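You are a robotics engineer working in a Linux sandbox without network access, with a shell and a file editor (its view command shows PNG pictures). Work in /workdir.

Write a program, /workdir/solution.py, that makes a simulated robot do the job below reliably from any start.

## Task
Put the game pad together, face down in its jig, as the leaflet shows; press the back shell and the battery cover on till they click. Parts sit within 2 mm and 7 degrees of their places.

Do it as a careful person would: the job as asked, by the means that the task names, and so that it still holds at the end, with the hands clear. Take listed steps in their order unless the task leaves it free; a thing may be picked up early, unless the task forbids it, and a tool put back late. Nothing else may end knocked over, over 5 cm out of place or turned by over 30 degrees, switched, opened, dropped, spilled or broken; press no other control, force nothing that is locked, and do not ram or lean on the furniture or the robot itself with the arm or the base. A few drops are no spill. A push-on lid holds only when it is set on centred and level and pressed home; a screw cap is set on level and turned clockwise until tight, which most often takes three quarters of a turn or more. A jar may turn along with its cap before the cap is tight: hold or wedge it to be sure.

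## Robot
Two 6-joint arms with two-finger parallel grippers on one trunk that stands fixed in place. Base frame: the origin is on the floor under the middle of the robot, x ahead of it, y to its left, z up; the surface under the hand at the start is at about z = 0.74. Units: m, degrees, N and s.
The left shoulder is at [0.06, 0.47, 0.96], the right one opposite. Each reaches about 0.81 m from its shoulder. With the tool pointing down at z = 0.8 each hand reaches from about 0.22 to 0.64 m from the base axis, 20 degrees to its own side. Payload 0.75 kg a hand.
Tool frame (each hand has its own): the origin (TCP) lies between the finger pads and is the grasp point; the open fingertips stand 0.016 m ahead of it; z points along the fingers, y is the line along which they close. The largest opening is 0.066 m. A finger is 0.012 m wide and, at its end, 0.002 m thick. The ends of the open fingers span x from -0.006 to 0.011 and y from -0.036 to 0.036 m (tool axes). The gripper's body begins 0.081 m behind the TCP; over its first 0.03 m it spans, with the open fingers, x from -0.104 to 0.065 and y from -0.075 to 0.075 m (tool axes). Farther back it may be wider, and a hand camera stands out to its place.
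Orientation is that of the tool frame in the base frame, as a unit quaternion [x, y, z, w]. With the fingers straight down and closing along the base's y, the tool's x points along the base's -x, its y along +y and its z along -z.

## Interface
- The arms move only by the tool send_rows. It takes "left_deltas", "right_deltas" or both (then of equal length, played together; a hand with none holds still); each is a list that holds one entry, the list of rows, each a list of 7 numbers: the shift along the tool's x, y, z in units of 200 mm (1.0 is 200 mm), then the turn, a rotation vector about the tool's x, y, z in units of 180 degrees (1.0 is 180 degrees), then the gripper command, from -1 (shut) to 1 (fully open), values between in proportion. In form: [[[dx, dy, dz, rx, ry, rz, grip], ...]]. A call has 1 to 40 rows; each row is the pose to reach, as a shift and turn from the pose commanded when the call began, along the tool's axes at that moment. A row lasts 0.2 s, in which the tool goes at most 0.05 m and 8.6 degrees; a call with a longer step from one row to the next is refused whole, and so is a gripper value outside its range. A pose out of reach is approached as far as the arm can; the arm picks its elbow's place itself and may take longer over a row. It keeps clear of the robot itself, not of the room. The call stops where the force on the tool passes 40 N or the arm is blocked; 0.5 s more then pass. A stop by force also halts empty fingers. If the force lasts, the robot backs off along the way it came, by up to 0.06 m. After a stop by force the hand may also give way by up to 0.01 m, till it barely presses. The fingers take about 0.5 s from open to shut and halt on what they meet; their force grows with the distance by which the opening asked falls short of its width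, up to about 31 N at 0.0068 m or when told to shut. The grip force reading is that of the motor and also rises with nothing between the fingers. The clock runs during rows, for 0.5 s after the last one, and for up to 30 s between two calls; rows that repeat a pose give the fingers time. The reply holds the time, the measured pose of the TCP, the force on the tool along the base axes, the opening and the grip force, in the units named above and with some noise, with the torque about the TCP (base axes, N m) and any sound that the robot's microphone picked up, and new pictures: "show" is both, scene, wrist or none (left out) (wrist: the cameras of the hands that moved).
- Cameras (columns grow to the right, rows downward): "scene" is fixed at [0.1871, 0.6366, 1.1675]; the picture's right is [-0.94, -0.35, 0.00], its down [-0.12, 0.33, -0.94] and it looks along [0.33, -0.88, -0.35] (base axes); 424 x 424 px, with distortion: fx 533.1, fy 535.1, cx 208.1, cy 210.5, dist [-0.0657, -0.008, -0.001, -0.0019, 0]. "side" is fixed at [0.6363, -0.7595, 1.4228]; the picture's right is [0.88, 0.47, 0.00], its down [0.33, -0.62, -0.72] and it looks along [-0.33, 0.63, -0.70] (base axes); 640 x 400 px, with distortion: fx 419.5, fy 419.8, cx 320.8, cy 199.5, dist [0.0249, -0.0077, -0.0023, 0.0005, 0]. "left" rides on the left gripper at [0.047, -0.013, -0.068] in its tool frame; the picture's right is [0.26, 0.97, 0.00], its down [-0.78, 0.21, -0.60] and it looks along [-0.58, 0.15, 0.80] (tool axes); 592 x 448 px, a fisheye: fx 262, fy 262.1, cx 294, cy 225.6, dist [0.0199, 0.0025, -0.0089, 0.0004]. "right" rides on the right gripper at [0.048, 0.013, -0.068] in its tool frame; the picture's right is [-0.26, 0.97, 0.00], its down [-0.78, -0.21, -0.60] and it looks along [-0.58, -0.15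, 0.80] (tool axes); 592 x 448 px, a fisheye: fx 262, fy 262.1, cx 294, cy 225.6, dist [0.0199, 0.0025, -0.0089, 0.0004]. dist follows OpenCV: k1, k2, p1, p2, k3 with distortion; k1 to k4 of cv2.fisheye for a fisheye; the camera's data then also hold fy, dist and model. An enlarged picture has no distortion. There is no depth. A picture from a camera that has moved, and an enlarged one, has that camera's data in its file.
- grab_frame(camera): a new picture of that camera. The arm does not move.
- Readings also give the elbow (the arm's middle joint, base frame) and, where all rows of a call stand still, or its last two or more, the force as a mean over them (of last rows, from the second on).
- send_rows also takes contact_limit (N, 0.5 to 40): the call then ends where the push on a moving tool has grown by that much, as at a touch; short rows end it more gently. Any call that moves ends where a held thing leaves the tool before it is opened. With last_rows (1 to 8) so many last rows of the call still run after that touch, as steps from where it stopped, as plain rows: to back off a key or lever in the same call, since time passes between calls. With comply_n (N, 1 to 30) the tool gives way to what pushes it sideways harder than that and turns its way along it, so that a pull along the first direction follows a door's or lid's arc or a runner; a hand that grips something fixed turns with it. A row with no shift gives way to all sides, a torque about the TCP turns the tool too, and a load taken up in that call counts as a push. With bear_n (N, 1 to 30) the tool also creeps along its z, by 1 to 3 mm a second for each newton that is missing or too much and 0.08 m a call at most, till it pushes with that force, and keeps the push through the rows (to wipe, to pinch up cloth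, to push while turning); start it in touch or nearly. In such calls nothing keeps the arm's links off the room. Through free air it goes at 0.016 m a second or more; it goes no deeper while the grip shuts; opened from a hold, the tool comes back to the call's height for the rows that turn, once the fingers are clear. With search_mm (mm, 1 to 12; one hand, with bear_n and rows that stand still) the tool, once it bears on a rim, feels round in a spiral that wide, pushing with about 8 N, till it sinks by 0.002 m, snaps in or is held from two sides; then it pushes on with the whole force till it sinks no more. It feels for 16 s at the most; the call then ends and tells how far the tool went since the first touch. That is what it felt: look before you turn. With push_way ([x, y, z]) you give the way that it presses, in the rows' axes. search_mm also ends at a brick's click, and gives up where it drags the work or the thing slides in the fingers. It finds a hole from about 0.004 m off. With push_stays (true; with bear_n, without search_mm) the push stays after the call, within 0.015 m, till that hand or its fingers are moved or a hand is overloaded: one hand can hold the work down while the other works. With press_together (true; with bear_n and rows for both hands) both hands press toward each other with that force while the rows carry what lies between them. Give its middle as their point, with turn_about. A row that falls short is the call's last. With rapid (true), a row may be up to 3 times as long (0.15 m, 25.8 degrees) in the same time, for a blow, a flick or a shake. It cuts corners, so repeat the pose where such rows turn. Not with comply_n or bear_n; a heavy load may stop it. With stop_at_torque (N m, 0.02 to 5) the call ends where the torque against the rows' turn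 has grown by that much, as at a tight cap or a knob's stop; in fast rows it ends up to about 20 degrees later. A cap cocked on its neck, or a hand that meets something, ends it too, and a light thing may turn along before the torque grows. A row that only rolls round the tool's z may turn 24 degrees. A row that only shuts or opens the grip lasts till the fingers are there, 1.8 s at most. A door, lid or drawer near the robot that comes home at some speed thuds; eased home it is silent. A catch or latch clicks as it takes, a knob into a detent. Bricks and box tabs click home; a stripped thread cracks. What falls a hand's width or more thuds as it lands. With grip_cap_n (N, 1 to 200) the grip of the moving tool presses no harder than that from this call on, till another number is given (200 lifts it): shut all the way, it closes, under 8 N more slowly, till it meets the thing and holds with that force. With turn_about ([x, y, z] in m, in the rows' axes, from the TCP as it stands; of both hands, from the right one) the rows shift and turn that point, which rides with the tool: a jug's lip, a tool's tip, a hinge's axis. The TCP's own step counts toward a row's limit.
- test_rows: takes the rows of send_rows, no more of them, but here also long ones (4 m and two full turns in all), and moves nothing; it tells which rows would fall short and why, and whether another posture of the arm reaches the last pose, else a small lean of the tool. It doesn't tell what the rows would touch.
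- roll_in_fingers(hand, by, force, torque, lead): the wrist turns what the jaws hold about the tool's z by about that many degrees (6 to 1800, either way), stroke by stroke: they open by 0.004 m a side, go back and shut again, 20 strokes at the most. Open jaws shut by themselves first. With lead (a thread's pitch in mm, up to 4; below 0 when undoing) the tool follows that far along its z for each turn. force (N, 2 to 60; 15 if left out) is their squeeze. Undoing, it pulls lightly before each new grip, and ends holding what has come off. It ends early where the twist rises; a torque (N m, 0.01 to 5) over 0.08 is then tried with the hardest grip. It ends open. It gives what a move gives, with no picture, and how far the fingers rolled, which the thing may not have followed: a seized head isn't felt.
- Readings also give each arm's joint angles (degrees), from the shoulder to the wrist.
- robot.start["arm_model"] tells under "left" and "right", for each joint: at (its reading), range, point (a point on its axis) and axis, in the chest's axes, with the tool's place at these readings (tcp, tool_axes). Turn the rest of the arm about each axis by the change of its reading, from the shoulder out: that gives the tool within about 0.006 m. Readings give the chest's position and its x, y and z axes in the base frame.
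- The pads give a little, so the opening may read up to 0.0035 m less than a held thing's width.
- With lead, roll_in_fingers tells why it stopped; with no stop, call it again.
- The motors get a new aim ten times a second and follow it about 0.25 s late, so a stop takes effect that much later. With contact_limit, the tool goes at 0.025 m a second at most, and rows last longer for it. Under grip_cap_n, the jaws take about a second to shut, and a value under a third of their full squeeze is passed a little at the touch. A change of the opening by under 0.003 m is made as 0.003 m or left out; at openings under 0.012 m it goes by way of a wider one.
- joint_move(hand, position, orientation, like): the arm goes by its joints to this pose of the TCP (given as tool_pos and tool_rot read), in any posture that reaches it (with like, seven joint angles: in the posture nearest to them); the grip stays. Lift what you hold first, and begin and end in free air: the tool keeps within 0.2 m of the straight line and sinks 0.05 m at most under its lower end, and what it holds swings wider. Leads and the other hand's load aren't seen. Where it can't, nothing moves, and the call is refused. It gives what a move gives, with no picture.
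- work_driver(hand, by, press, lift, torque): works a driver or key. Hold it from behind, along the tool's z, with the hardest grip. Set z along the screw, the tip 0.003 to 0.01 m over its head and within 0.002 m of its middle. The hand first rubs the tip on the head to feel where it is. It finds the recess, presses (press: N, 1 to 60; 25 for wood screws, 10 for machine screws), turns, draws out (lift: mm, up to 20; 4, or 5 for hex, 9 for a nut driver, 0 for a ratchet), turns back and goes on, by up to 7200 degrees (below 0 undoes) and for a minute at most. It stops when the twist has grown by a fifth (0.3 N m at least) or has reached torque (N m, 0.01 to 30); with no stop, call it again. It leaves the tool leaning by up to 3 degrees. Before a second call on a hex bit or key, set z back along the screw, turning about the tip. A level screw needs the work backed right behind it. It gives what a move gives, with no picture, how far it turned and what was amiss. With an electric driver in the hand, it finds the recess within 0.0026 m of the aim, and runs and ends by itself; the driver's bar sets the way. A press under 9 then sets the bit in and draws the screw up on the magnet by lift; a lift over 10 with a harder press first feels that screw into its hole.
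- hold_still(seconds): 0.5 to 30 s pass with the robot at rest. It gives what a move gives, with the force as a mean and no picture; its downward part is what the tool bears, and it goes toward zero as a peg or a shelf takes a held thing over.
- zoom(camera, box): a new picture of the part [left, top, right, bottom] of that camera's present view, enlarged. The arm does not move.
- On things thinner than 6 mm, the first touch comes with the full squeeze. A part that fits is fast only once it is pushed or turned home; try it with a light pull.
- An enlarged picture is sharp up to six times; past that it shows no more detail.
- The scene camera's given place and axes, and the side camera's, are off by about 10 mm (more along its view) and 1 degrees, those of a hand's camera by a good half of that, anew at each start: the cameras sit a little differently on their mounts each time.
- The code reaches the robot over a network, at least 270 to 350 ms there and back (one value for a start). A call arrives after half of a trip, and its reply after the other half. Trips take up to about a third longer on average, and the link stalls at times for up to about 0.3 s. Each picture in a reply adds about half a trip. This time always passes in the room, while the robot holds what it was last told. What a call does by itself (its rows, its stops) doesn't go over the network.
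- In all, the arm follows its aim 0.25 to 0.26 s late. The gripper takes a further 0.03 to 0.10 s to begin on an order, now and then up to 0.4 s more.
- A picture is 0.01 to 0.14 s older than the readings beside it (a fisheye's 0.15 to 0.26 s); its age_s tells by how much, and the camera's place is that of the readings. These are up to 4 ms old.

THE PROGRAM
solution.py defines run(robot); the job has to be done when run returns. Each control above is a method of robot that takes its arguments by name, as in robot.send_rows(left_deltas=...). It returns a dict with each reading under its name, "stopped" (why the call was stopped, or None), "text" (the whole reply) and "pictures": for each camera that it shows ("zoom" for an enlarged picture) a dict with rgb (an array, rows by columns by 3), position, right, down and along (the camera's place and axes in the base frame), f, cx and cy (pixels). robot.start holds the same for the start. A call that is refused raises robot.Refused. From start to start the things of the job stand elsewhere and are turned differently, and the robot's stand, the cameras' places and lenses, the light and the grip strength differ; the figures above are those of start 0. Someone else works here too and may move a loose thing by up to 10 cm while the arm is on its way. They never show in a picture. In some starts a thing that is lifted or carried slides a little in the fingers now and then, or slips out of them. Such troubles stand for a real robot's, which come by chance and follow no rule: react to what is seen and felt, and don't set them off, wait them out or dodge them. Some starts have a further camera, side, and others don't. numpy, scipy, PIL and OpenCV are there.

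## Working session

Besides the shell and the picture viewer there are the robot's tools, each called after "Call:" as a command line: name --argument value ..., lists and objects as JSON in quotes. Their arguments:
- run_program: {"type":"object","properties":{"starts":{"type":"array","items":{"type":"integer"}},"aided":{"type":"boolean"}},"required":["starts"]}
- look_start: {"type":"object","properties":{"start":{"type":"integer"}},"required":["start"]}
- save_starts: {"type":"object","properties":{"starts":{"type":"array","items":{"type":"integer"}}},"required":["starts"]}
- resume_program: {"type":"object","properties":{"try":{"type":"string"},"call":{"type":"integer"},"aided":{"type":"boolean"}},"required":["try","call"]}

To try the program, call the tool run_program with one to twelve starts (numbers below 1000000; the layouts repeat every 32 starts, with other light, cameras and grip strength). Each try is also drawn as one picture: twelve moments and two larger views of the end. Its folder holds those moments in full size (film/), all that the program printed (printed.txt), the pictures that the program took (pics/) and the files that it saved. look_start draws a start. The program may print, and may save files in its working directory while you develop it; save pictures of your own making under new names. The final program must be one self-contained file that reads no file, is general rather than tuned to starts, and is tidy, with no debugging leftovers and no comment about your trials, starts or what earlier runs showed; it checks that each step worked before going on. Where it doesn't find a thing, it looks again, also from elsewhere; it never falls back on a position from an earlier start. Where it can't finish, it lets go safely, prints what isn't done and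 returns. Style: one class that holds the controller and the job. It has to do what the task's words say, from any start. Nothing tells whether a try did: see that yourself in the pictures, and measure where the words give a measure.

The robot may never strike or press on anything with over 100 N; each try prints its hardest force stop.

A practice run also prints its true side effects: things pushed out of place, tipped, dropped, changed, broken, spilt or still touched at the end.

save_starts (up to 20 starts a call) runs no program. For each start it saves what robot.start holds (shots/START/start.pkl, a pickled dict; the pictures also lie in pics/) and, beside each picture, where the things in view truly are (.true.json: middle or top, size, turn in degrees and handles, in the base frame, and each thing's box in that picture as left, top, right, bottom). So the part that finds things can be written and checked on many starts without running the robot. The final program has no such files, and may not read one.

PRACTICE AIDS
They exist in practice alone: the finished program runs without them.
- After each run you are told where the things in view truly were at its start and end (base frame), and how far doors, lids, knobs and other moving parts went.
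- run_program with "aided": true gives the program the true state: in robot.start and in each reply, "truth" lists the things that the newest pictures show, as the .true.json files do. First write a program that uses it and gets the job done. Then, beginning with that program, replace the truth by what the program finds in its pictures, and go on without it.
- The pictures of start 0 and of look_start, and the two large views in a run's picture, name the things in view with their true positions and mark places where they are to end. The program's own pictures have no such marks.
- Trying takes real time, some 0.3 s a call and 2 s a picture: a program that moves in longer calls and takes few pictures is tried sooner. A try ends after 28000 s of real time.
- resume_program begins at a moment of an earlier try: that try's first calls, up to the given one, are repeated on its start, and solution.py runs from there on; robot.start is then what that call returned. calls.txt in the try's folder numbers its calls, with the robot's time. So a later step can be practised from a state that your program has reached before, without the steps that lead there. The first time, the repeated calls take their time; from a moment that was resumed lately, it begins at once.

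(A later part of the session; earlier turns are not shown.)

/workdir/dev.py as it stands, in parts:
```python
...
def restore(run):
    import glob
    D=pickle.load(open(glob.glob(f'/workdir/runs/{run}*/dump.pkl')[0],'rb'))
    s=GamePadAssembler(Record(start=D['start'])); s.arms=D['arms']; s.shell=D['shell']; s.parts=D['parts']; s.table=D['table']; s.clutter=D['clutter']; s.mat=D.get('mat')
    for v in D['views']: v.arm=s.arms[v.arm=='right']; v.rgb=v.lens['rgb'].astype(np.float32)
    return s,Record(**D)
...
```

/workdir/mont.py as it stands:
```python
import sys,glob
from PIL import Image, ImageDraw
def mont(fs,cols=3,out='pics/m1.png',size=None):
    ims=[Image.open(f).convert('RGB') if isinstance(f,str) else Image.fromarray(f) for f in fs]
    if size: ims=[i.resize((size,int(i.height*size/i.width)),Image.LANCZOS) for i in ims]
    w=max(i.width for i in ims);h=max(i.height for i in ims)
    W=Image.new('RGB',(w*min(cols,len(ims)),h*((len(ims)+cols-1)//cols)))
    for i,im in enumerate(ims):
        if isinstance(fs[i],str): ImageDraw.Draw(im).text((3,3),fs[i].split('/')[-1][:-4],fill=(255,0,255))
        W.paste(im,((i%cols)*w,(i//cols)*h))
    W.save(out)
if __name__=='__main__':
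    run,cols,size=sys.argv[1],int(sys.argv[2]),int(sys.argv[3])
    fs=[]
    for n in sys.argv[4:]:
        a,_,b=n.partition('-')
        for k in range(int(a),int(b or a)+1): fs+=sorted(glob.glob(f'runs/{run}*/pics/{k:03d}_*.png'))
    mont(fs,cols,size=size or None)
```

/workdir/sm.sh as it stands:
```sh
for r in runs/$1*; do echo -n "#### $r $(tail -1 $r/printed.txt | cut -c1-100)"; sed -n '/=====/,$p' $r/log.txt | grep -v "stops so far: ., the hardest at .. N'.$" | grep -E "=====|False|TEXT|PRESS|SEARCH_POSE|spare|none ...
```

```bash
cd /workdir && sh sm.sh 028 | sed -E 's/< *[0-9.]+ SEARCH_POSE True[^>]*>/o/g' | cut -c1-900; echo; sed -n '/===== 2/,$p' runs/028_start33/log.txt | grep -v "fit[0-9]* v.* m0.[0-6]" | cut -c1-170 | head -50
```

```text
#### runs/028_start14 done 1022.7 |dire ps. |star ps. |oran p. |oran p. |crea ops. |crea opss. |rubb p. |rubb ps. |boar p. |back ps.*P. |batt pssssss. |cove Rpss.*P. |end 
#### runs/028_start3 done 1316.2 |dire Rpsssssssssssssss < 461.4 INSERT False>ps. |star p. |oran p. |oran R < 671.2 TEXT ['stopped in row 5 (right hand): the held thing left the t> < 671.2 HELD False 0.0 chg [-0. -0. 0. 0. -0. 0.] [-6.1 -128.9 62.0 > < 671.2 INSERT False> < 674.9 SEARCH_POSE False [395.8 -85.8 745.4 y-175.7 t79.8] 0.5 1> < 674.9 EXAMINE False [396.6 -91.2 740.5 y4.7 t0.8]> o < 715.4 HELD False 9.1 chg [ 0. 0. 0. -0. 0. 0.] [119.0 -168.3 13.5> op. |crea op.pt. |crea op. |rubb Rpp. |rubb Rpp. |boar Rpp. |back p.*P. |batt p. |cove ps.*P. |end 
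#### runs/028_start33 FAILED the orange button lies where it cannot be gripped 315.4 |dire p. |star p. |oran < 264.6 TEXT ['stopped in row 8 (right hand): the held thing left the t> < 264.6 HELD False 0.0 chg [ 0. -0. 0. 0. -0. 0.] [129.4 -89.6 56.2 > < 264.6 INSERT False> < 272.2 SEARCH_POSE False [475.9 -226.8 761.4 y-102.2 t84.1] 0.52 4> < 272.2 EXAMINE False [479.5 -230.7 754.3 y-70.4 t0.7]> < 288.2 SEARCH_POSE False [351.7 140.9 741.1 y45.9 t0.2] 0.37 -36> < 288.2 EXAMINE False [352.2 141.3 740.6 y-45.0 t0.0]> o < 315.4 PLAN none orange button [675.8 -298.8 741.9 y88.5 t0.7]>
#### runs/028_start34 done 962.4 |dire op. |star Rp. |oran p. |oran < 337.2 SEARCH_POSE False [365.3 -14.4 745.0 y47.9 t79.8] 0.24 -65> < 337.2 EXAMINE False [360.2 -10.8 740.1 y45.0 t0.0]>p. |crea op.pt.pt.pt.pt.pt.ptps. |crea op. |rubb p. |rubb Rpps. |boar ps. |back p.*P. |batt p. |cove ps.*P. |end 
#### runs/028_start4 done 1350.2 |dire psssssssssssssss < 460.2 INSERT False>p. |star p. |oran op. |oran p. |crea o < 668.3 PICK_UP False> < 673.1 SEARCH_POSE False [346.0 -274.3 750.4 y93.1 t179.9] 0.27 -58> < 673.1 EXAMINE False [345.9 -274.0 739.1 y-87.6 t0.4]>ps. |crea ops. |rubb ps. |rubb Rpp. |boar ps. |back p.*P. |batt psssss.pt. |cove Rps.*P. |end 
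#### runs/028_start41 done 998.9 |dire p. |star p. |oran p. |oran ps. |crea < 348.7 SEARCH_POSE False [334.7 -33.7 745.2 y45.1 t80.1] 0.66 39> < 348.7 EXAMINE False [330.7 -29.7 740.0 y-45.0 t0.0]> < 361.6 SEARCH_POSE False [308.1 151.5 740.1 y60.1 t0.0] 0.62 33> < 361.6 EXAMINE False [308.2 151.7 740.0 y-33.7 t0.0]> < 371.4 SEARCH_POSE False [561.7 12.1 744.7 y130.2 t80.6] 0.63 34> < 371.4 EXAMINE False [557.7 8.1 740.0 y-16.7 t0.0]> ops. |crea op. |rubb p. |rubb Rp < 620.3 TEXT ['stopped in row 21 (right hand): the held thing left the > < 620.3 HELD False 12.6 chg [ 0. 0. -0. -0. 0. -0.] [43.3 -0.3 31.7 y> < 620.3 INSERT False> < 625.6 HELD False 0.0 chg [ 0. 0. -0. -0. 0. -0.] [32.7 -92.4 6.4 y4> < 628.2 SEARCH_POSE False [387.8 -80.2 740.1 y45.5 t0.6] 0.49 -12> < 628.2 EXAMINE False [387.8 -80.0 740.0 y-44.6 t0.3]>. |boar p. |back p.*P. |batt Rpsssss. |cove pss.*P. |end 
#### runs/028_start42 done 915.3 |dire < 155.4 SEARCH_POSE False [378.2 -37.6 753.1 y-135.2 t75.4] 0.42 -42> < 155.4 EXAMINE False [381.8 -42.0 739.7 y45.0 t0.0]>p. |star ps. |oran ps. |oran ps. |crea ops. |crea ps. |rubb ps. |rubb Rpp. |boar ps.pt. |back p.*P. |batt p. |cove ps.*P. |end 
#### runs/028_start43 FAILED no start strip is to be found 324.9 |dire p. |star < 199.4 SEARCH_POSE False [333.1 31.1 751.5 y-79.7 t179.5] 0.54 16> < 199.4 EXAMINE False [333.1 31.0 740.8 y-84.8 t0.0]> < 278.5 SEARCH_POSE False [471.6 83.6 749.6 y-178.7 t6.6] 0.79 131> < 278.5 EXAMINE False [472.7 83.5 745.6 y0.0 t0.0]> < 324.9 SEARCH_POSE False [370.8 -309.6 781.8 y96.4 t78.4] 0.37 -56> < 324.9 EXAMINE False [363.8 -312.2 780.8 y5.2 t0.0]>
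#### runs/028_start45 done 882.5 |dire p. |star p. |oran p. |oran p. |crea ops. |crea < 397.3 SEARCH_POSE False [554.6 -128.6 740.4 y45.5 t0.2] 0.61 31> < 397.3 EXAMINE False [554.7 -128.5 740.4 y-45.0 t0.0]>p. |rubb p. |rubb Rpp. |boar p. |back Rp.P.*P. |batt p. |cove ps.*P. |end 
#### runs/028_start47 done 988.9 |dire ps. |star pss. |oran p. |oran < 304.4 PLAN none orange button [561.0 -177.5 740.6 y-45.0 t0.0]>p. |crea ops.pt. |crea op. |rubb Rpp. |rubb Rpp. |boar Rpp. |back p.*P. |batt pssss.pt. |cove pss.*P. |end 
#### runs/028_start7 done 830.4 |dire p. |star p. |oran p. |oran p. |crea ops. |crea ops. |rubb p. |rubb Rpp. |boar Rp. |back op.*P. |batt opsss. |cove p.*P. |end 
#### runs/028_start8 done 858.0 |dire ps. |star p. |oran p. |oran p. |crea op. |crea op. |rubb p. |rubb Rpp. |boar Rp. |back p.P.*P. |batt ps. |cove ps.*P. |end 

 240.5 ===== 2 orange button call 103
 240.5 PLAN orange button [418.7 -303.6 740.6 y-90.0 t0.0] right c3.3 w13 l7.5 tilt25 off [1. 2.] 
 248.1   mv r [ 421. -305.  788.] err [2.1  2.86 2.83] [-0.39  0.07 -0.08] F [-2.4, 0.0, 0.0] rch 355
 248.1 fit36 v40 button m0.98 t1.00 d [ 0.24  0.51 -0.03] [ 0.44 -0.07  0.59]
 248.1 EXAMINE True [419.2 -303.8 740.5 y-89.4 t0.4]
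 248.1 PLAN orange button [419.2 -303.8 740.5 y-89.4 t0.4] right c3.3 w13 l7.5 tilt25 off [1. 2.] 
 253.3   mv r [ 421. -305.  758.] err [-0.24  1.34  0.73] [-0.35  0.11  0.15] F [-3.4, -3.7, -1.5] rch 349
 253.3 fit37 v41 button m0.99 t1.00 d [0.02 0.25 0.04] [0.13 0.09 0.03]
 256.2   mv r [ 422. -305.  750.] err [0.3  0.09 0.66] [-0.08  0.11  0.34] F [-0.7, -0.2, -1.2] rch 350
 257.6 SET_GRIP 0 -> 11.799999999999999 20.0
 259.8   mv r [ 423. -305.  766.] err [ 0.16  0.8  -1.74] [-0.26  0.24 -0.21] F [0.8, 0.7, -2.2] rch 350
 259.8 fit38 v42 button m0.94 t1.00 d [-0.1  -0.75 -0.59] [-0.77 -0.61  0.09]
 259.8 HELD True 11.8 chg [ 0.83 -0.13  0.29  0.79  0.36 -0.46] [201.6 -148.6 13.1 y1.3 t0.4]
 259.8 PICK_UP True
 259.8 BEST_SEAT [30.0 0.0 7.4 y45.0 t0.0]
 264.6 STOP stopped in row 8 (right hand): the held thing left the tool; the commanded pose is now the measured one
 264.6 TEXT ['stopped in row 8 (right hand): the held thing left the tool; the commanded pose is now the measured one']
 264.6   mv r [ 573. -131.  774.] err [ -89.74 -100.5    33.18] [11.31 -0.15 22.57] F [-1.5, 0.5, -0.2] rch 421
 264.6 HELD False 0.0 chg [ 0. -0.  0.  0. -0.  0.] [129.4 -89.6 56.2 y19.8 t0.7]
 264.6 INSERT False
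 264.6 PLAN orange button [479.5 -230.7 754.3 y-70.4 t0.7] right c2.9 w13 l7.5 tilt25 off [-2.  2.] 
 272.2   mv r [ 481. -228.  802.] err [-0.68  1.16  0.47] [ 0.02  0.11 -0.41] F [-4.0, -2.4, -0.2] rch 417
 272.2 SEARCH_POSE False [475.9 -226.8 761.4 y-102.2 t84.1] 0.52 4
 272.2 EXAMINE False [479.5 -230.7 754.3 y-70.4 t0.7]
 280.1   mv r [ 480. -227.  871.] err [ 0.2  -0.46 -1.71] [ 0.25  0.23 -0.27] F [3.2, 3.2, -1.3] rch 483
 280.1 UNKNOWN_PARTS orange b[352 141 741]6.1
 280.1 PLAN orange button [352.2 141.3 740.6 y-45.0 t0.0] right c7.9 w13 l7.5 tilt40 off [-1.  4.] 
 288.2   mv r [354. 144. 790.] err [-1.52 -2.15 -5.15] [ 0.05  0.82 -0.12] F [-3.9, -9.4, -2.6] rch 542
 288.2 SEARCH_POSE False [351.7 140.9 741.1 y45.9 t0.2] 0.37 -36
 288.2 EXAMINE False [352.2 141.3 740.6 y-45.0 t0.0]
 297.0   mv r [350. -70. 911.] err [ 0.95  0.4  -0.69] [-0.03 -0.2  -0.03] F [-2.3, -4.3, -2.1] rch 521
 300.2   mv r [ 440. -130.  911.] err [1.19 0.44 1.99] [-0.09 -0.29  0.03] F [4.8, 3.9, 0.1] rch 506
 304.1   mv r [ 440. -300.  911.] err [-1.78  0.74  1.52] [ 0.   -0.2   0.05] F [-1.1, 0.1, -0.5] rch 430
 307.2   mv r [ 350. -300.  911.] err [-0.14 -1.65  1.36] [-0.05 -0.23 -0.1 ] F [-1.0, -3.0, -2.1] rch 374
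 307.2 UNKNOWN_PARTS orange b[ 663 -297  752]1.9 orange b[418  70 741]6.1 orange b[447  90 741]6.3 orange b[555 136 752]6.3 orange b[549 156 752]6.4 orange b[488 155 741]
 307.2 PLAN orange button [662.8 -297.4 752.1 y0.0 t0.0] right c3.4 w13 l7.5 tilt30 off [3. 1.] 
 315.4   mv r [ 666. -297.  800.] err [-1.37 -0.22  0.92] [-0.04 -0.06  0.11] F [1.1, 0.1, -0.8] rch 521
 315.4 fit82 v50 button m0.95 t1.00 d [ 13.    -1.35 -10.17] [-0.37  0.64  1.55]
 315.4 fit83 v50 button m0.95 t1.00 d [ -1.35 -13.02 -10.2 ] [ 0.63  0.39 -1.53]
 315.4 fit84 v50 button m0.90 t1.00 d [-13.27   1.36 -10.41] [ 0.49 -0.38  1.29]
 315.4 fit85 v50 button m0.94 t1.00 d [  1.31  13.49 -10.62] [-0.19 -0.28  0.66]
 315.4 fit95 v50 button m0.80 t1.00 d [1.14 7.78 8.91] [-12.72   1.34   4.88]
 315.4 SEARCH_POSE True [675.8 -298.8 741.9 y88.5 t0.7] 0.95 108
 315.4 EXAMINE True [675.8 -298.8 741.9 y88.5 t0.7]
 315.4 PLAN none orange button [675.8 -298.8 741.9 y88.5 t0.7]
```

```bash
cd /workdir && sed -n '/===== 1/,$p' runs/028_start43/log.txt | grep -v "fit[0-9]* v.* m0.[0-6]" | cut -c1-170 | head -50; python t10.py 028_start43
```

```text
 189.0 ===== 1 start strip call 78
 189.0 PLAN start strip [333.1 31.0 740.8 y-84.8 t0.0] left c8.3 w32 l6.5 tilt35 off [0. 6.] 
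 199.4   mv l [339.  32. 793.] err [-0.88 -0.57 -0.15] [ 0.05  0.13 -0.31] F [-0.9, 3.0, -1.5] rch 475
 199.4 SEARCH_POSE False [333.1 31.1 751.5 y-79.7 t179.5] 0.54 16
 199.4 EXAMINE False [333.1 31.0 740.8 y-84.8 t0.0]
 209.5   mv l [338.  31. 871.] err [-0.39 -0.22  0.29] [-0.12  0.03 -0.22] F [0.7, -2.1, 0.8] rch 516
 209.5 UNKNOWN_PARTS
 213.7   mv l [350.  70. 911.] err [ 0.09 -0.92 -0.99] [-0.06 -0.02 -0.03] F [2.3, -3.9, -0.1] rch 521
 216.9   mv l [440. 130. 911.] err [-0.14 -0.51 -2.15] [0.02 0.02 0.05] F [2.0, -2.3, -1.3] rch 505
 220.8   mv l [440. 300. 911.] err [-0.79  0.72  0.14] [ 0.01 -0.01  0.08] F [-3.9, 1.7, -2.6] rch 431
 223.9   mv l [350. 300. 911.] err [ 0.04  0.57 -0.4 ] [-0.18  0.09 -0.05] F [-0.7, 0.5, -2.6] rch 375
 223.9 UNKNOWN_PARTS
 229.6   mv r [350. -70. 911.] err [ 1.2  -1.73  0.51] [0.08 0.03 0.14] F [-1.0, -1.9, -1.0] rch 521
 232.8   mv r [ 440. -130.  911.] err [-1.07 -0.12  0.4 ] [ 0.01 -0.06  0.15] F [4.0, 3.3, 0.5] rch 504
 236.7   mv r [ 440. -300.  911.] err [-0.38 -0.9  -0.69] [ 0.01 -0.1   0.01] F [0.1, -0.3, -1.4] rch 431
 239.8   mv r [ 350. -300.  911.] err [-0.48  1.   -0.17] [-0.05  0.01 -0.06] F [-2.5, -1.4, -3.8] rch 375
 239.8 UNKNOWN_PARTS
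 244.7   mv r [ 350. -120.  911.] err [0.81 1.81 0.91] [ 0.13  0.04 -0.01] F [-0.7, -0.8, -0.9] rch 486
 248.0   mv r [ 440. -180.  911.] err [ 0.96  0.48 -2.51] [-0.    0.21 -0.15] F [-0.9, -1.3, -3.2] rch 475
 251.8   mv r [ 440. -350.  911.] err [-0.19  0.39 -0.56] [-0.01  0.04 -0.  ] F [3.0, -0.2, -1.4] rch 415
 254.9   mv r [ 350. -350.  911.] err [1.32 1.66 0.99] [-0.2  -0.23 -0.1 ] F [4.5, 2.7, 1.2] rch 356
 254.9 UNKNOWN_PARTS
 259.7   mv l [350. 120. 911.] err [0.88 0.09 0.56] [-0.11 -0.09 -0.2 ] F [2.2, -0.4, -0.2] rch 484
 262.9   mv l [440. 180. 911.] err [-1.36  1.2  -1.72] [-0.18  0.44 -0.07] F [-0.3, -1.0, -1.6] rch 473
 266.9   mv l [440. 350. 911.] err [-0.88 -0.32 -0.65] [ 0.02  0.05 -0.  ] F [-3.2, 0.6, -2.9] rch 414
 269.9   mv l [350. 350. 911.] err [0.56 0.71 0.33] [ 0.07 -0.05 -0.05] F [5.8, -2.0, 0.6] rch 355
 269.9 UNKNOWN_PARTS start st[473  83 746]4.9
 269.9 PLAN start strip [472.7 83.5 745.6 y0.0 t0.0] left c14.7 w32 l8 tilt30 off [-0. -3.] 
 278.5   mv l [473.  81. 799.] err [-0.41 -0.25  2.67] [0.03 0.12 0.27] F [-6.9, 5.3, -0.9] rch 500
 278.5 fit39 v50 strip m0.79 t0.86 d [-0.41  2.63 -0.84] [ 0.32 -0.01  0.57]
 278.5 fit40 v50 strip m0.79 t0.84 d [-1.08  0.6   4.47] [-6.   -1.63  1.86]
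 278.5 fit42 v50 strip m0.79 t0.84 d [ 1.16 -0.13  4.02] [6.59 0.88 1.28]
 278.5 fit44 v50 strip m0.71 t0.88 d [ 0.41 -3.47 -0.15] [ 4.03 -0.5   0.22]
 278.5 fit46 v50 strip m0.72 t0.85 d [ 0.06 -2.66  1.93] [-5.2   0.49 -1.55]
 278.5 fit48 v50 strip m0.74 t0.88 d [ 0.69  1.72 -4.16] [ 8.   -2.73  2.72]
 278.5 fit50 v50 strip m0.73 t0.88 d [-0.68 -1.68 -4.21] [-8.07  2.77  2.67]
 278.5 SEARCH_POSE False [471.6 83.6 749.6 y-178.7 t6.6] 0.79 131
 278.5 EXAMINE False [472.7 83.5 745.6 y0.0 t0.0]
 287.5   mv l [350.  30. 911.] err [ 0.02 -0.8   0.09] [ 0.09  0.14 -0.04] F [4.7, -7.8, 2.4] rch 553
 290.9   mv l [440.  90. 911.] err [ 0.05 -0.97 -1.06] [ 0.07 -0.06  0.04] F [3.4, -4.6, -0.3] rch 532
 294.8   mv l [440. 260. 911.] err [-0.2   1.06  0.35] [0.07 0.08 0.11] F [-1.1, 1.0, -2.6] rch 449
 297.9   mv l [350. 260. 911.] err [-0.85  0.56 -0.74] [0.07 0.3  0.07] F [1.6, -0.5, -0.5] rch 394
 297.9 UNKNOWN_PARTS
 301.8   mv l [310. 330. 931.] err [ 1.35 -0.95  0.66] [ 0.07 -0.19 -0.  ] F [3.6, -1.9, 0.8] rch 343
 306.5   mv r [350. -30. 911.] err [ 1.43  0.61 -0.83] [ 0.01 -0.13 -0.05] F [6.7, 10.8, 1.5] rch 553
 309.8   mv r [440. -90. 911.] err [ 0.45 -0.63 -0.1 ] [ 0.    0.12 -0.05] F [-1.7, -2.0, -2.4] rch 533
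 313.6   mv r [ 440. -260.  911.] err [-0.78 -0.75 -1.7 ] [ 0.01  0.07 -0.26] F [-6.0, -2.2, -3.7] rch 448
 316.9   mv r [ 350. -260.  911.] err [-0.45 -0.4   0.05] [-0.09  0.11 -0.12] F [0.3, 0.5, -2.4] rch 394
 316.9 UNKNOWN_PARTS start st[ 364 -312  781]5.2
 316.9 PLAN start strip [363.8 -312.2 780.8 y5.2 t0.0] right c10.0 w32 l6.5 tilt35 off [-0. -6.] 
028_start43 12 [] 3
```

```bash
cd /workdir && python - <<'E'
from dev import *
from mont import mont
s,D=restore('028_start43')
ims=[D.views[n].lens['rgb'] for n in (33,34,35,36)]
print([ (v.n,v.lens.get('model')) for v in D.views[30:40]])
mont([v.lens['rgb'] for v in D.views if v.lens.get('model')=='fisheye'][10:14],2,size=800)
E
cp pics/m1.png pics/a.png; python t10.py 028_start43 028_start33
```

```text
[(30, None), (31, None), (32, None), (33, 'fisheye'), (34, 'fisheye'), (35, 'fisheye'), (36, 'fisheye'), (37, 'fisheye'), (38, 'fisheye'), (39, 'fisheye')]
028_start43 12 [] 3
028_start33 13 [('cream', 376, -89, 741), ('cream', 400, -207, 741), ('direc', 462, 2, 741), ('start', 573, -269, 741), ('batte', 481, -77, 741), ('cover', 580, -357, 741), ('cream', 492, 203, 741)] 3
```

View /workdir/pics/a.png

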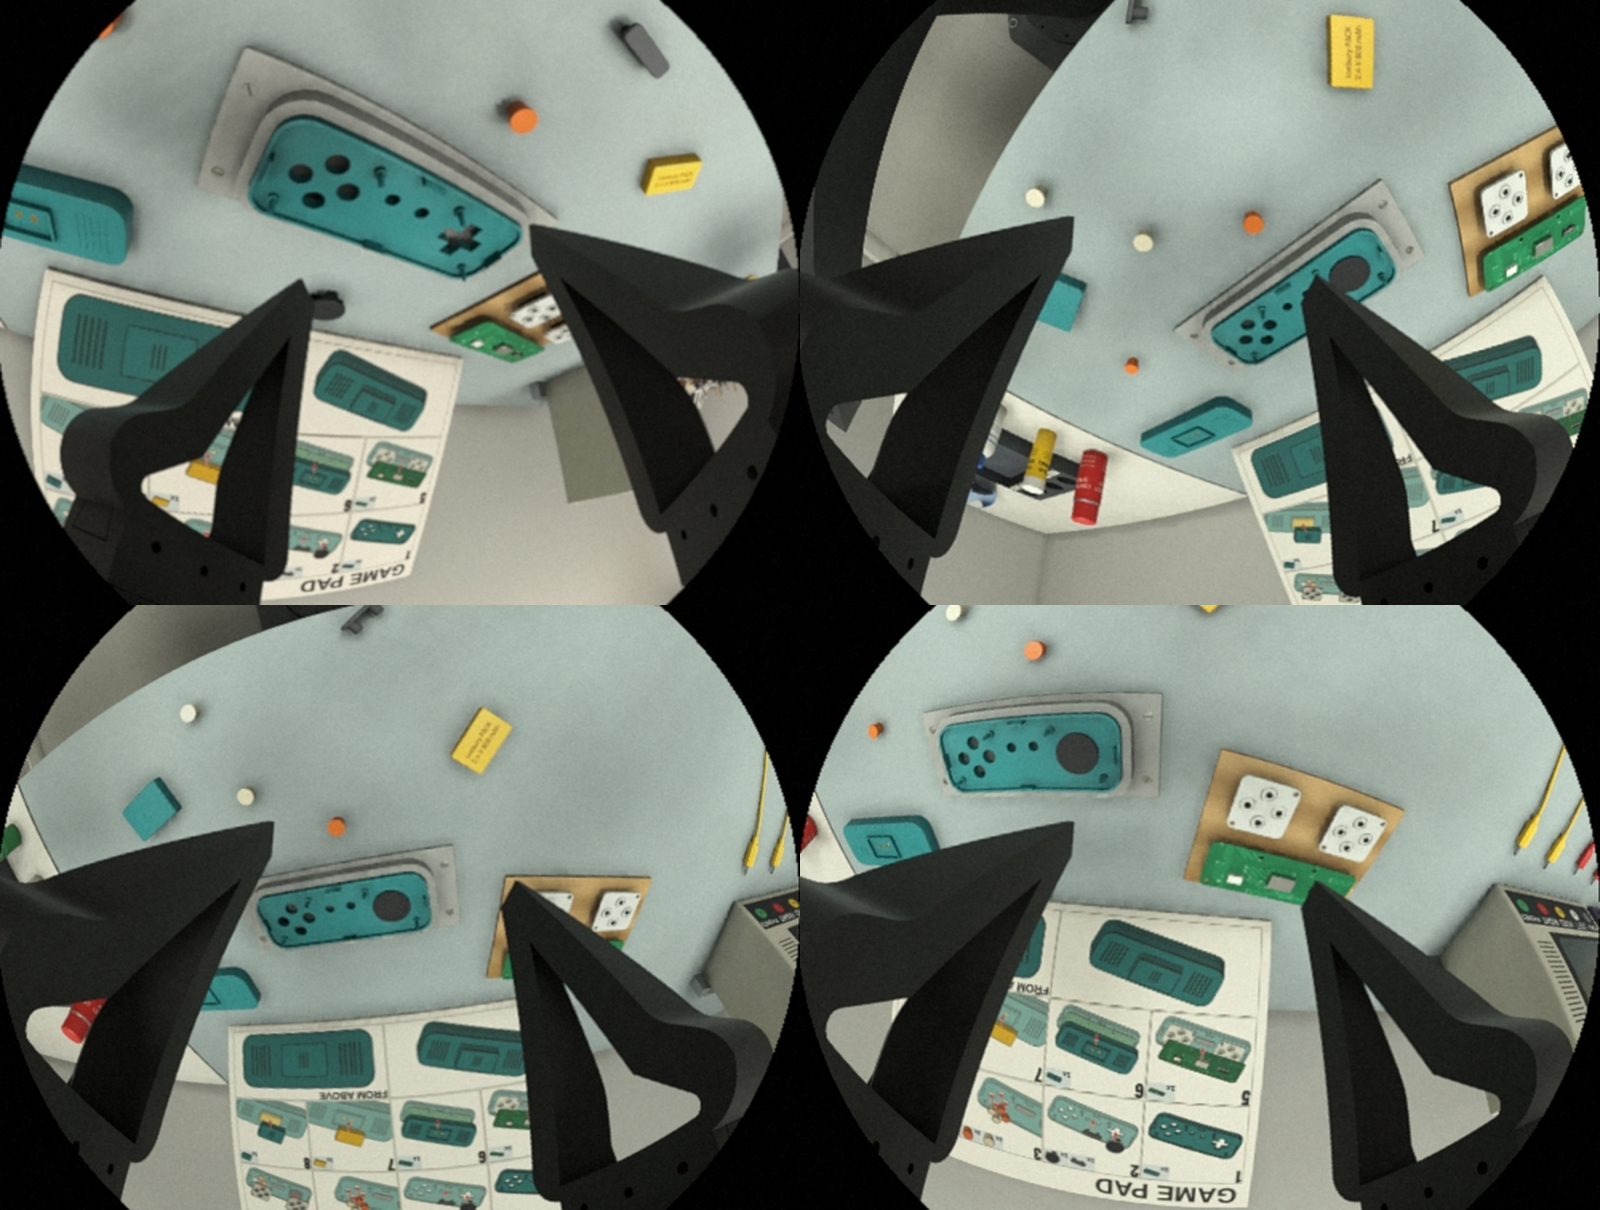

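View /workdir/pics/m1.png

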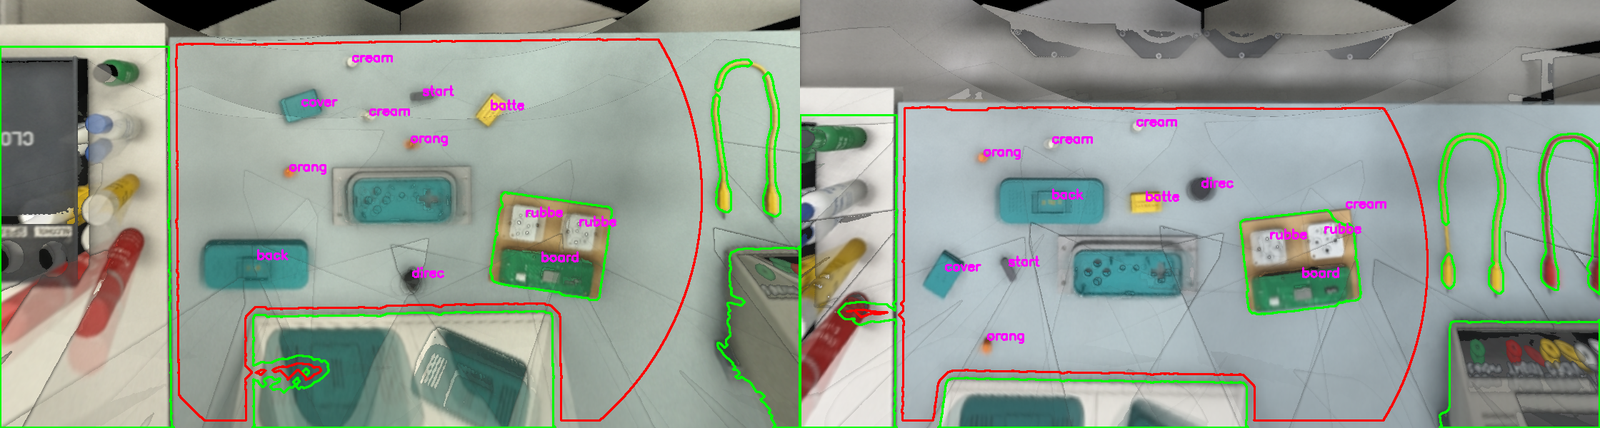

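```bash
cd /workdir && for r in 3 4; do sed -n '/===== 0/,/===== 1/p' runs/028_start$r/log.txt | grep -E "HELD|EXAM|PROBE|fit.*key" | cut -c1-130 | (head -22; echo ...; tail -8); echo; done; sed -n '/===== 4/,/===== 5/p' runs/028_start34/log.txt | grep -E "HELD|PROBE|fit.*button|SEAT|PRESS" | cut -c1-130 | tail -42 | head -24
```

```text
 156.3 fit14 v24 key m0.98 t1.00 d [-1.05  0.66  0.17] [-0.06 -0.09 14.07]
 156.3 fit15 v24 key m0.98 t1.00 d [ 0.01 -0.01  0.01] [-0.02 -0.01  0.01]
 156.3 EXAMINE True [403.3 136.6 740.7 y-75.9 t0.1]
 169.9 fit16 v25 key m0.98 t1.00 d [ 0.08 -0.59 -0.51] [ 0.   -0.01 -0.12]
 169.9 fit17 v25 key m0.99 t1.00 d [ 0.  0. -0.] [-0.01 -0.01 -0.01]
 176.6 fit18 v26 key m0.99 t1.00 d [0.07 0.03 0.05] [-0.36  0.09 -0.16]
 176.6 HELD True 29.5 chg [-0.12  0.03 -0.02  0.29  0.26  0.12] [-232.5 -123.2 13.9 y13.8 t0.8]
 181.2 fit19 v27 key m0.99 t1.00 d [-0. -0. -0.] [-0.   -0.07 -0.19]
 181.2 HELD True 29.5 chg [ 0.01  0.    0.    0.07 -0.06  0.18] [-119.4 -156.1 9.1 y14.6 t0.1]
 199.6 fit20 v28 key m0.98 t1.00 d [ 0.54  0.07 -0.18] [ 0.03 -0.03 -0.23]
 199.6 fit21 v28 key m0.99 t1.00 d [-0.    0.01 -0.02] [ 0.01 -0.    0.4 ]
 199.6 EXAMINE True [370.2 19.5 740.3 y-75.8 t0.0]
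 203.3 fit22 v29 key m0.94 t1.00 d [-0.03  0.08  0.29] [-0.18 -0.11  0.66]
 203.3 fit23 v29 key m0.94 t1.00 d [ 0.01 -0.01  0.01] [-0.03 -0.01 -0.  ]
 210.3 fit24 v30 key m0.88 t1.00 d [ 0.17 -0.2  -0.23] [-0.05 -0.1   0.56]
 210.3 fit25 v30 key m0.86 t1.00 d [ 1.04 -1.06  2.47] [-0.01 -0.07  0.51]
 210.3 fit26 v30 key m0.71 t1.00 d [-1.17  1.07 -0.54] [9.76 9.24 1.16]
 210.3 fit27 v30 key m0.59 t0.77 d [ 0.09 -0.24  0.13] [-0.71 -0.21  0.59]
 210.3 fit28 v30 key m0.88 t1.00 d [ 1.91 -1.93  5.17] [-0.01 -0.04  0.46]
 210.3 fit29 v30 key m0.66 t1.00 d [ 0.38 -0.54  0.05] [-0.56  0.04 -0.34]
 210.3 fit30 v30 key m0.57 t0.68 d [-0.2   0.48 -2.6 ] [ 0.53  0.81 -0.3 ]
 210.3 HELD True 29.7 chg [ 0.32  0.06  0.11 -0.2   0.11 -0.52] [-116.4 -156.1 12.6 y15.5 t0.4]
...

 161.6 fit15 v26 key m0.97 t1.00 d [-1.24 -0.29 -1.04] [-0.29  0.   -0.48]
 161.6 fit16 v26 key m0.97 t1.00 d [-0.05 -0.07 -0.07] [-0.08  0.01  0.09]
 161.6 EXAMINE True [357.4 137.0 738.2 y16.6 t0.4]
 174.7 fit17 v27 key m0.89 t1.00 d [-0.23 -0.46  0.32] [ 0.23  0.75 -0.15]
 174.7 fit18 v27 key m0.91 t1.00 d [-0.05 -0.    0.02] [ 0.01  0.09 -0.01]
 185.4 fit19 v28 key m0.87 t0.99 d [ 0.33  0.13 -0.24] [-0.18 -0.03  0.28]
 185.4 fit20 v28 key m0.64 t0.99 d [ 1.11  0.29 -0.44] [ 0.76 -0.65 -1.98]
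 185.4 fit21 v28 key m0.67 t1.00 d [ 0.28  0.19 -0.13] [ 0.38 -0.3   0.9 ]
 185.4 fit22 v28 key m0.62 t0.84 d [-0.24  0.12 -0.96] [-0.52  0.71 -0.02]
 185.4 fit23 v28 key m0.63 t0.83 d [-0.69  0.12  0.35] [-0.07  0.3   0.18]
 185.4 fit24 v28 key m0.73 t0.98 d [-1.32  0.12  1.22] [-0.19  1.93  1.33]
 185.4 fit25 v28 key m0.60 t0.53 d [ 0.13  0.21 -0.32] [0.36 0.01 0.85]
 185.4 HELD True 29.6 chg [-0.13  0.18  0.38 -0.01 -0.03 -0.33] [-180.9 -115.6 12.4 y105.4 t0.7]
 196.3 fit26 v29 key m0.84 t0.79 d [-0.79 -0.36 -0.23] [ 0.25 -0.33 -1.15]
 196.3 fit27 v29 key m0.85 t0.79 d [-0.76 -0.32  1.21] [-0.39 -2.29 -0.01]
 196.3 fit28 v29 key m0.79 t0.91 d [-0.13 -0.69  1.21] [-1.11 -5.04 -2.  ]
 196.3 fit29 v29 key m0.79 t0.65 d [-1.26 -0.09 -1.08] [ 0.53  3.16 -0.99]
 196.3 fit30 v29 key m0.79 t0.81 d [-0.64  0.1   0.34] [-0.17 -0.03  1.11]
 196.3 fit31 v29 key m0.78 t0.94 d [-0.56 -0.61  1.47] [-0.9   1.75 -0.78]
 196.3 fit32 v29 key m0.78 t0.34 d [0.29 0.16 0.13] [ 0.58 -2.23 -0.94]
 196.3 HELD True 29.6 chg [ 0.83 -0.47 -0.32  0.46 -0.34  1.09] [-44.6 -1.2 21.5 y-1.4 t0.2]
 210.6 PROBE 4 [ 1.32 -0.19  2.71] [ 0.4  -0.99 -0.27] 
...
 502.8 HELD True 29.6 chg [ 0.65 -0.16 -0.1   0.53 -0.71 -0.37] [15.1 -84.9 14.9 y75.7 t1.4]
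 506.9 fit106 v49 key m0.95 t0.62 d [-0.16 -0.16  0.03] [-0.25  0.16  0.03]
 506.9 HELD True 29.6 chg [ 0.16  0.01 -0.09  0.05  0.29 -0.05] [-41.0 -2.0 20.9 y90.1 t0.7]
 513.8 PROBE 4 [ 0.47 -0.05  0.08] [ 0.23 -0.01  0.08] 
 515.9 fit108 v50 key m0.97 t0.67 d [-0.01  0.03  0.04] [ 0.14 -0.04  0.3 ]
 515.9 HELD True 29.6 chg [-0.02  0.03 -0.05 -0.19 -0.13 -0.25] [-42.1 -0.2 10.6 y90.3 t0.3]
 521.4 fit110 v51 key m0.96 t0.99 d [ 0.29  0.17 -0.21] [-0.23 -0.07  0.05]
 521.4 fit111 v51 key m0.98 t0.94 d [ 0.32  0.19 -3.01] [-0.56  0.42 -0.11]

 446.5 fit149 v67 button m0.90 t1.00 d [ 0.08 -0.11  1.54] [-0.13 -5.66 -0.1 ]
 446.5 fit150 v67 button m0.99 t1.00 d [0.01 0.16 0.01] [ 2.02 -0.55 -0.02]
 446.5 SEATING True [ 0.14  0.35  1.94  2.86 -7.87 -0.49]
 454.5 PROBE 4 [0.08 0.18 2.05] [-0.1  -0.05 -0.04] 
 458.0 PRESS right None
 458.0 fit152 v68 button m0.98 t1.00 d [0.05 0.35 1.8 ] [ 2.17 -6.59  0.08]
 458.0 fit153 v68 button m0.99 t1.00 d [-0.03  0.16 -0.13] [-0.    0.51 -0.03]
 458.0 SEATING True [ 0.14  0.46  1.87  2.84 -7.34 -0.44]
 467.7 PROBE 4 [0.71 0.49 1.94] [-0.03 -0.16 -0.05] 
 471.2 PRESS right None
 471.2 fit155 v69 button m0.88 t1.00 d [-0.25  0.04  1.54] [ 0.46 -3.61 -0.17]
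 471.2 fit156 v69 button m1.00 t1.00 d [-0.19  0.04 -0.1 ] [ 0.65  0.03 -0.17]
 471.2 SEATING True [ 0.12  0.5   1.78  3.53 -7.3  -0.58]
 480.7 PROBE 4 [0.89 1.36 2.66] [ 0.12 -0.42  0.  ] 
 484.2 PRESS right None
 484.2 fit158 v70 button m0.89 t1.00 d [-0.13 -0.03  1.55] [-0.02 -4.71  0.03]
 484.2 fit159 v70 button m1.00 t1.00 d [-0.09 -0.05 -0.02] [-0.2   0.63  0.14]
 484.2 SEATING True [ 0.01  0.49  1.8   3.31 -6.66 -0.42]
 493.2 PROBE 4 [0.82 0.63 2.41] [-0.08 -0.15 -0.07] 
 496.6 PRESS right None
 503.2 fit160 v71 button m0.99 t0.84 d [ 0.08 -0.76 -0.7 ] [-0.49  0.71 -1.05]
 508.1 fit161 v72 button m0.98 t0.72 d [0.19 0.23 0.62] [-0.32  0.46 -0.27]
 516.4 fit162 v73 button m0.86 t0.71 d [-0.57 -0.14  0.88] [-2.37  3.83 -0.11]
 516.4 fit163 v73 button m0.84 t0.71 d [-1.19 -1.22  3.57] [-2.32  3.84 -0.06]
```

```bash
cd /workdir && for r in 3 4; do sed -n '/===== 0/,/===== 1/p' runs/028_start$r/log.txt | grep -E "HELD|EXAM|PROBE|PLAN" | cut -c1-130 | sed -n '7,20p'; echo; done; python - <<'E'
from mont import mont
import glob
mont([f'runs/028_start3/f/{n:03d}.jpg' for n in (20,24,31)]+[f'runs/028_start4/f/{n:03d}.jpg' for n in (15,19,26)]+[f'runs/028_start34/f/{n:03d}.jpg' for n in (153,)]+[f'runs/028_start4/f/{n:03d}.jpg' for n in (106,)],4,size=480)
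E
```

```text
 199.6 EXAMINE True [370.2 19.5 740.3 y-75.8 t0.0]
 199.6 PLAN direction key [370.2 19.5 740.3 y-75.8 t0.0] right c2.8 w31 l7.3 tilt25 off [-2.  2.] 
 210.3 HELD True 29.7 chg [ 0.32  0.06  0.11 -0.2   0.11 -0.52] [-116.4 -156.1 12.6 y15.5 t0.4]
 216.5 HELD True 29.5 chg [ 0.01 -0.02  0.3  -0.37 -0.06 -0.56] [-42.0 -0.4 21.9 y0.6 t0.2]
 221.7 PROBE 4 [1.08 1.02 3.32] [-0.26 -0.58  0.32] 
 223.6 HELD True 29.5 chg [-0.03  0.    0.1   0.01  0.05  0.21] [-41.6 0.4 22.0 y-0.5 t0.1]
 238.9 PROBE 4 [1.78 2.7  2.85] [-0.05 -0.66  0.1 ] stir2
 241.0 HELD True 29.5 chg [-0.07  0.04  0.12 -0.58  0.17 -1.41] [-40.3 0.5 18.5 y1.6 t0.6]
 256.1 PROBE 4 [1.16 2.62 3.02] [ 0.16 -0.46  0.12] stir4
 258.0 HELD True 29.5 chg [-0.08  0.02 -0.09 -0.04 -0.13  0.02] [-42.4 -0.5 22.4 y-0.1 t0.1]
 273.5 PROBE 4 [2.05 1.98 3.19] [ 0.09 -0.81 -0.03] stir4
 275.3 HELD True 29.5 chg [ 0.04  0.02 -0.25  0.11 -0.28 -0.36] [-42.9 -0.1 22.9 y0.4 t0.4]
 291.0 PROBE 4 [1.77 2.24 2.9 ] [ 0.27 -0.67 -0.  ] stir4
 292.9 HELD True 29.5 chg [ 0.07  0.06 -0.3  -0.13 -0.05  0.53] [-42.1 -1.1 21.4 y-0.3 t0.2]

 212.5 HELD True 29.6 chg [-0.24  0.15  0.26  0.7   0.73  0.01] [-42.5 0.3 22.3 y-0.5 t0.6]
 234.7 PROBE 4 [ 2.1  -1.81  3.19] [ 0.57  0.06 -0.72] stir2
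 236.6 HELD True 29.6 chg [ 0.11 -0.21 -0.52  0.2   0.68  0.74] [-41.8 0.0 20.9 y-0.6 t0.7]
 251.9 PROBE 4 [ 0.75 -1.87  3.13] [-0.09  0.29  0.11] stir4
 253.7 HELD True 29.6 chg [-0.59  0.31  0.52  0.01  0.09 -0.6 ] [-39.9 -0.8 22.0 y0.3 t0.5]
 266.0 PROBE 4 [ 2.07 -0.86  2.52] [-0.3   0.09 -0.18] stir4
 268.0 HELD True 29.6 chg [-0.25  0.08  0.09 -0.06  0.18 -0.8 ] [-41.0 -0.8 21.9 y0.8 t0.3]
 280.3 PROBE 4 [ 0.79 -1.7   2.72] [-0.5  -0.03 -0.28] stir4
 282.3 HELD True 29.6 chg [-0.13 -0.04 -0.1   0.89  0.34  0.59] [-42.0 -0.7 22.5 y-1.2 t0.3]
 294.6 PROBE 4 [ 1.41 -1.56  2.4 ] [ 0.53 -0.41 -0.67] stir4
 296.7 HELD True 29.3 chg [-0.24  0.06  0.14 -0.98  0.58 -0.44] [-40.7 0.4 22.4 y0.8 t1.0]
 310.4 PROBE 4 [ 1.41 -2.28  2.24] [-1.28  0.27  0.34] stir4
 312.5 HELD True 29.3 chg [-0.19 -0.03 -0.42  1.16 -0.07 -0.97] [-40.8 -1.9 24.0 y-0.2 t1.5]
 326.4 PROBE 4 [ 2.13 -1.3   2.74] [-0.02 -0.38 -0.37] stir4
```

View /workdir/pics/m1.png

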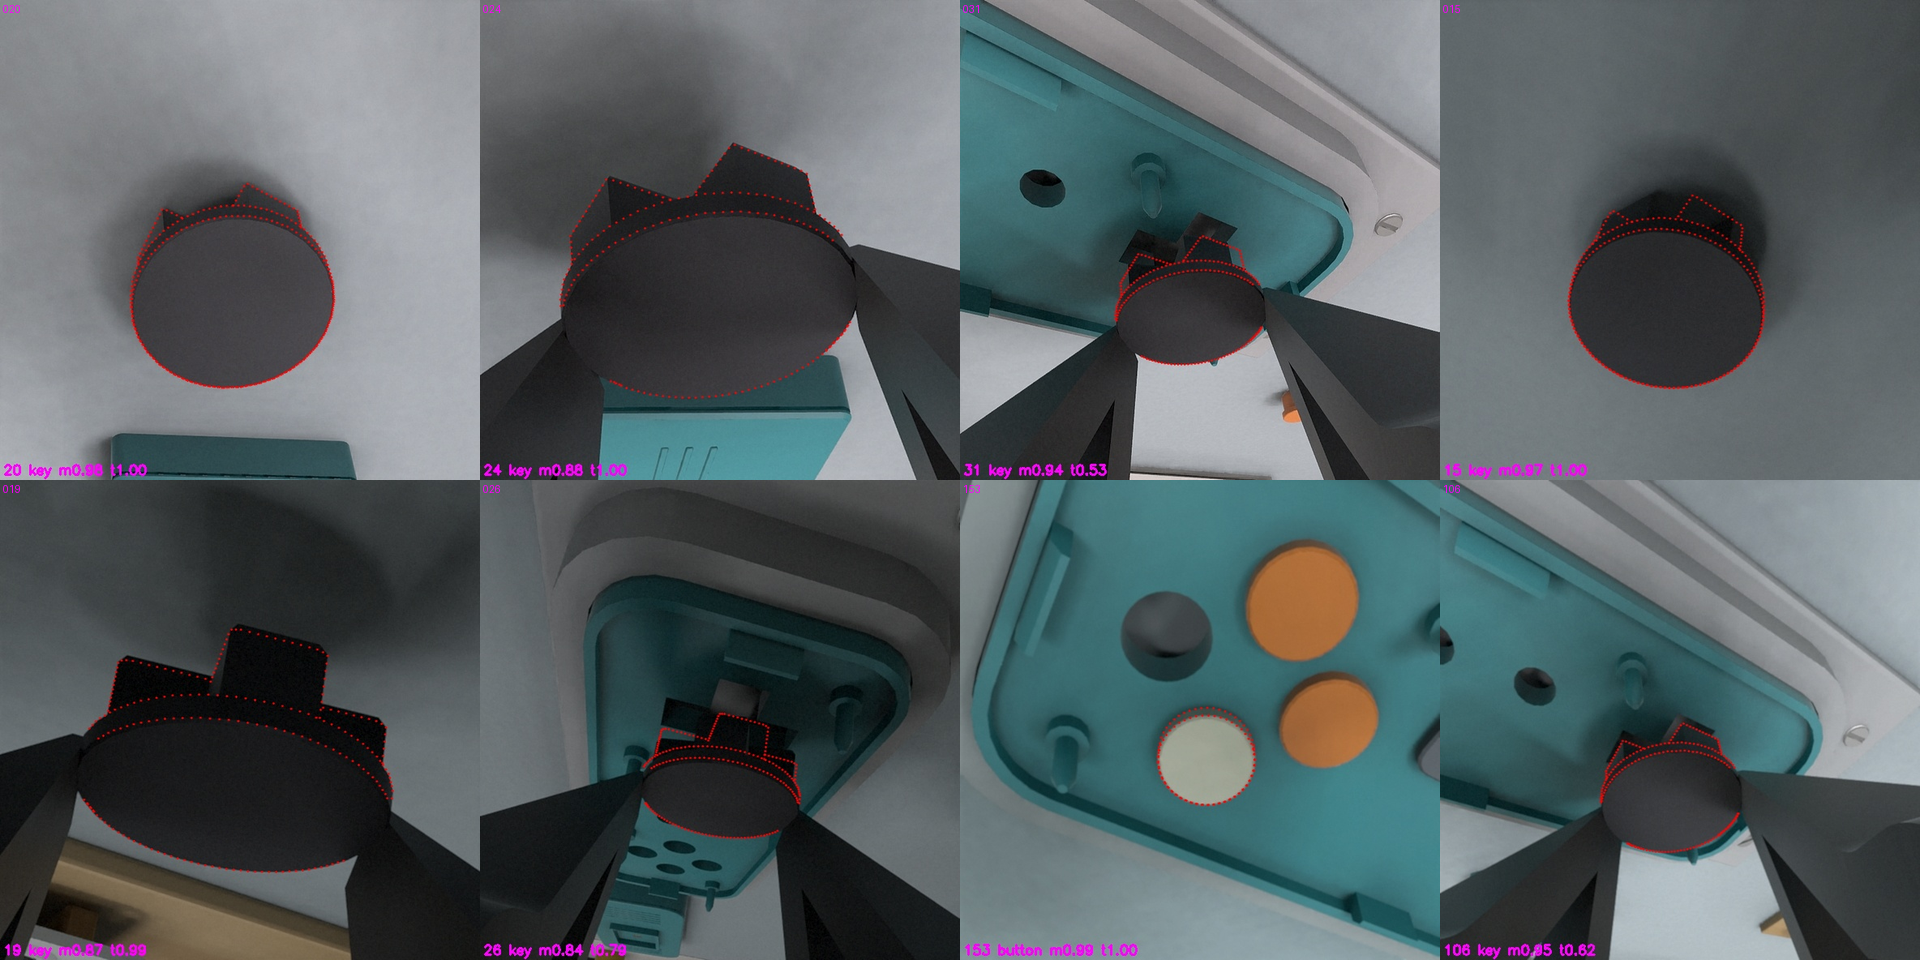

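```bash
cd /workdir && awk '$0 ~ /zoom/' runs/028_start34/calls.txt | awk '{print}' | grep -E " (44[0-9]|45[0-9]|46[0-9]|47[0-9])\.[0-9]" | head; head -3 runs/028_start34/calls.txt; cat > solution.py <<'E'
def run(robot):
    robot.hold_still(seconds=0.5)
    robot.grab_frame(camera='right')
E
```

```text
187 446.8 s zoom
193 458.3 s zoom
200 471.5 s zoom
1 0.9 s joint_move
2 4.2 s send_rows
3 5.2 s joint_move
```

Call:
resume_program --try "028_start34" --call 200

```text
start 34: the program ran to its end; ended at 474 s after 2 calls; force stops 0; side effects: none; picture: runs/029_start34/film.png
truly, at the start (base frame, m): orange pad button middle [0.359, -0.017, 0.746], turned 171.0 degrees; cream pad button middle [0.395, 0.028, 0.746], turned -18.0 degrees; cream pad button middle [0.289, -0.125, 0.746], turned -164.0 degrees; orange pad button middle [0.397, -0.112, 0.746], turned 178.0 degrees; direction key middle [0.342, -0.08, 0.746], turned 138.0 degrees; start key strip middle [0.602, 0.076, 0.745], turned -114.0 degrees; contact rubber middle [0.468, 0.215, 0.756], turned -84.0 degrees; contact rubber middle [0.477, 0.139, 0.756], turned -84.0 degrees; pad circuit board middle [0.533, 0.184, 0.758], turned -84.0 degrees; battery pack middle [0.363, 0.123, 0.744], turned 73.0 degrees; back shell middle [0.402, -0.248, 0.749], turned 169.0 degrees; battery cover middle [0.587, -0.324, 0.746], turned -16.0 degrees; front shell middle [0.475, -0.05, 0.759], turned -90.0 degrees; ribbed rest middle [0.503, 0.18, 0.747], turned -84.0 degrees; yellow lead middle [0.372, 0.431, 0.743]; yellow plug middle [0.484, 0.397, 0.746], turned -90.0 degrees
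truly, at the end (base frame, m): orange pad button middle [0.463, -0.092, 0.753], turned -170.0 degrees; cream pad button middle [0.395, 0.028, 0.746], turned -18.0 degrees; cream pad button middle [0.487, -0.092, 0.754], turned -84.0 degrees; orange pad button middle [0.475, -0.08, 0.753], turned 150.0 degrees; direction key middle [0.475, -0.008, 0.753], turned 90.0 degrees; start key strip middle [0.469, -0.05, 0.753], turned 90.0 degrees; contact rubber middle [0.468, 0.215, 0.756], turned -84.0 degrees; contact rubber middle [0.477, 0.139, 0.756], turned -84.0 degrees; pad circuit board middle [0.533, 0.184, 0.758], turned -84.0 degrees; battery pack middle [0.363, 0.123, 0.744], turned 73.0 degrees; back shell middle [0.402, -0.248, 0.749], turned 169.0 degrees; battery cover middle [0.587, -0.324, 0.746], turned -16.0 degrees; front shell middle [0.475, -0.05, 0.759], turned -90.0 degrees; yellow lead middle [0.372, 0.431, 0.743]; leaflet middle [0.734, -0.05, 0.873], turned -90.0 degrees; yellow plug middle [0.484, 0.397, 0.746], turned -90.0 degrees
```

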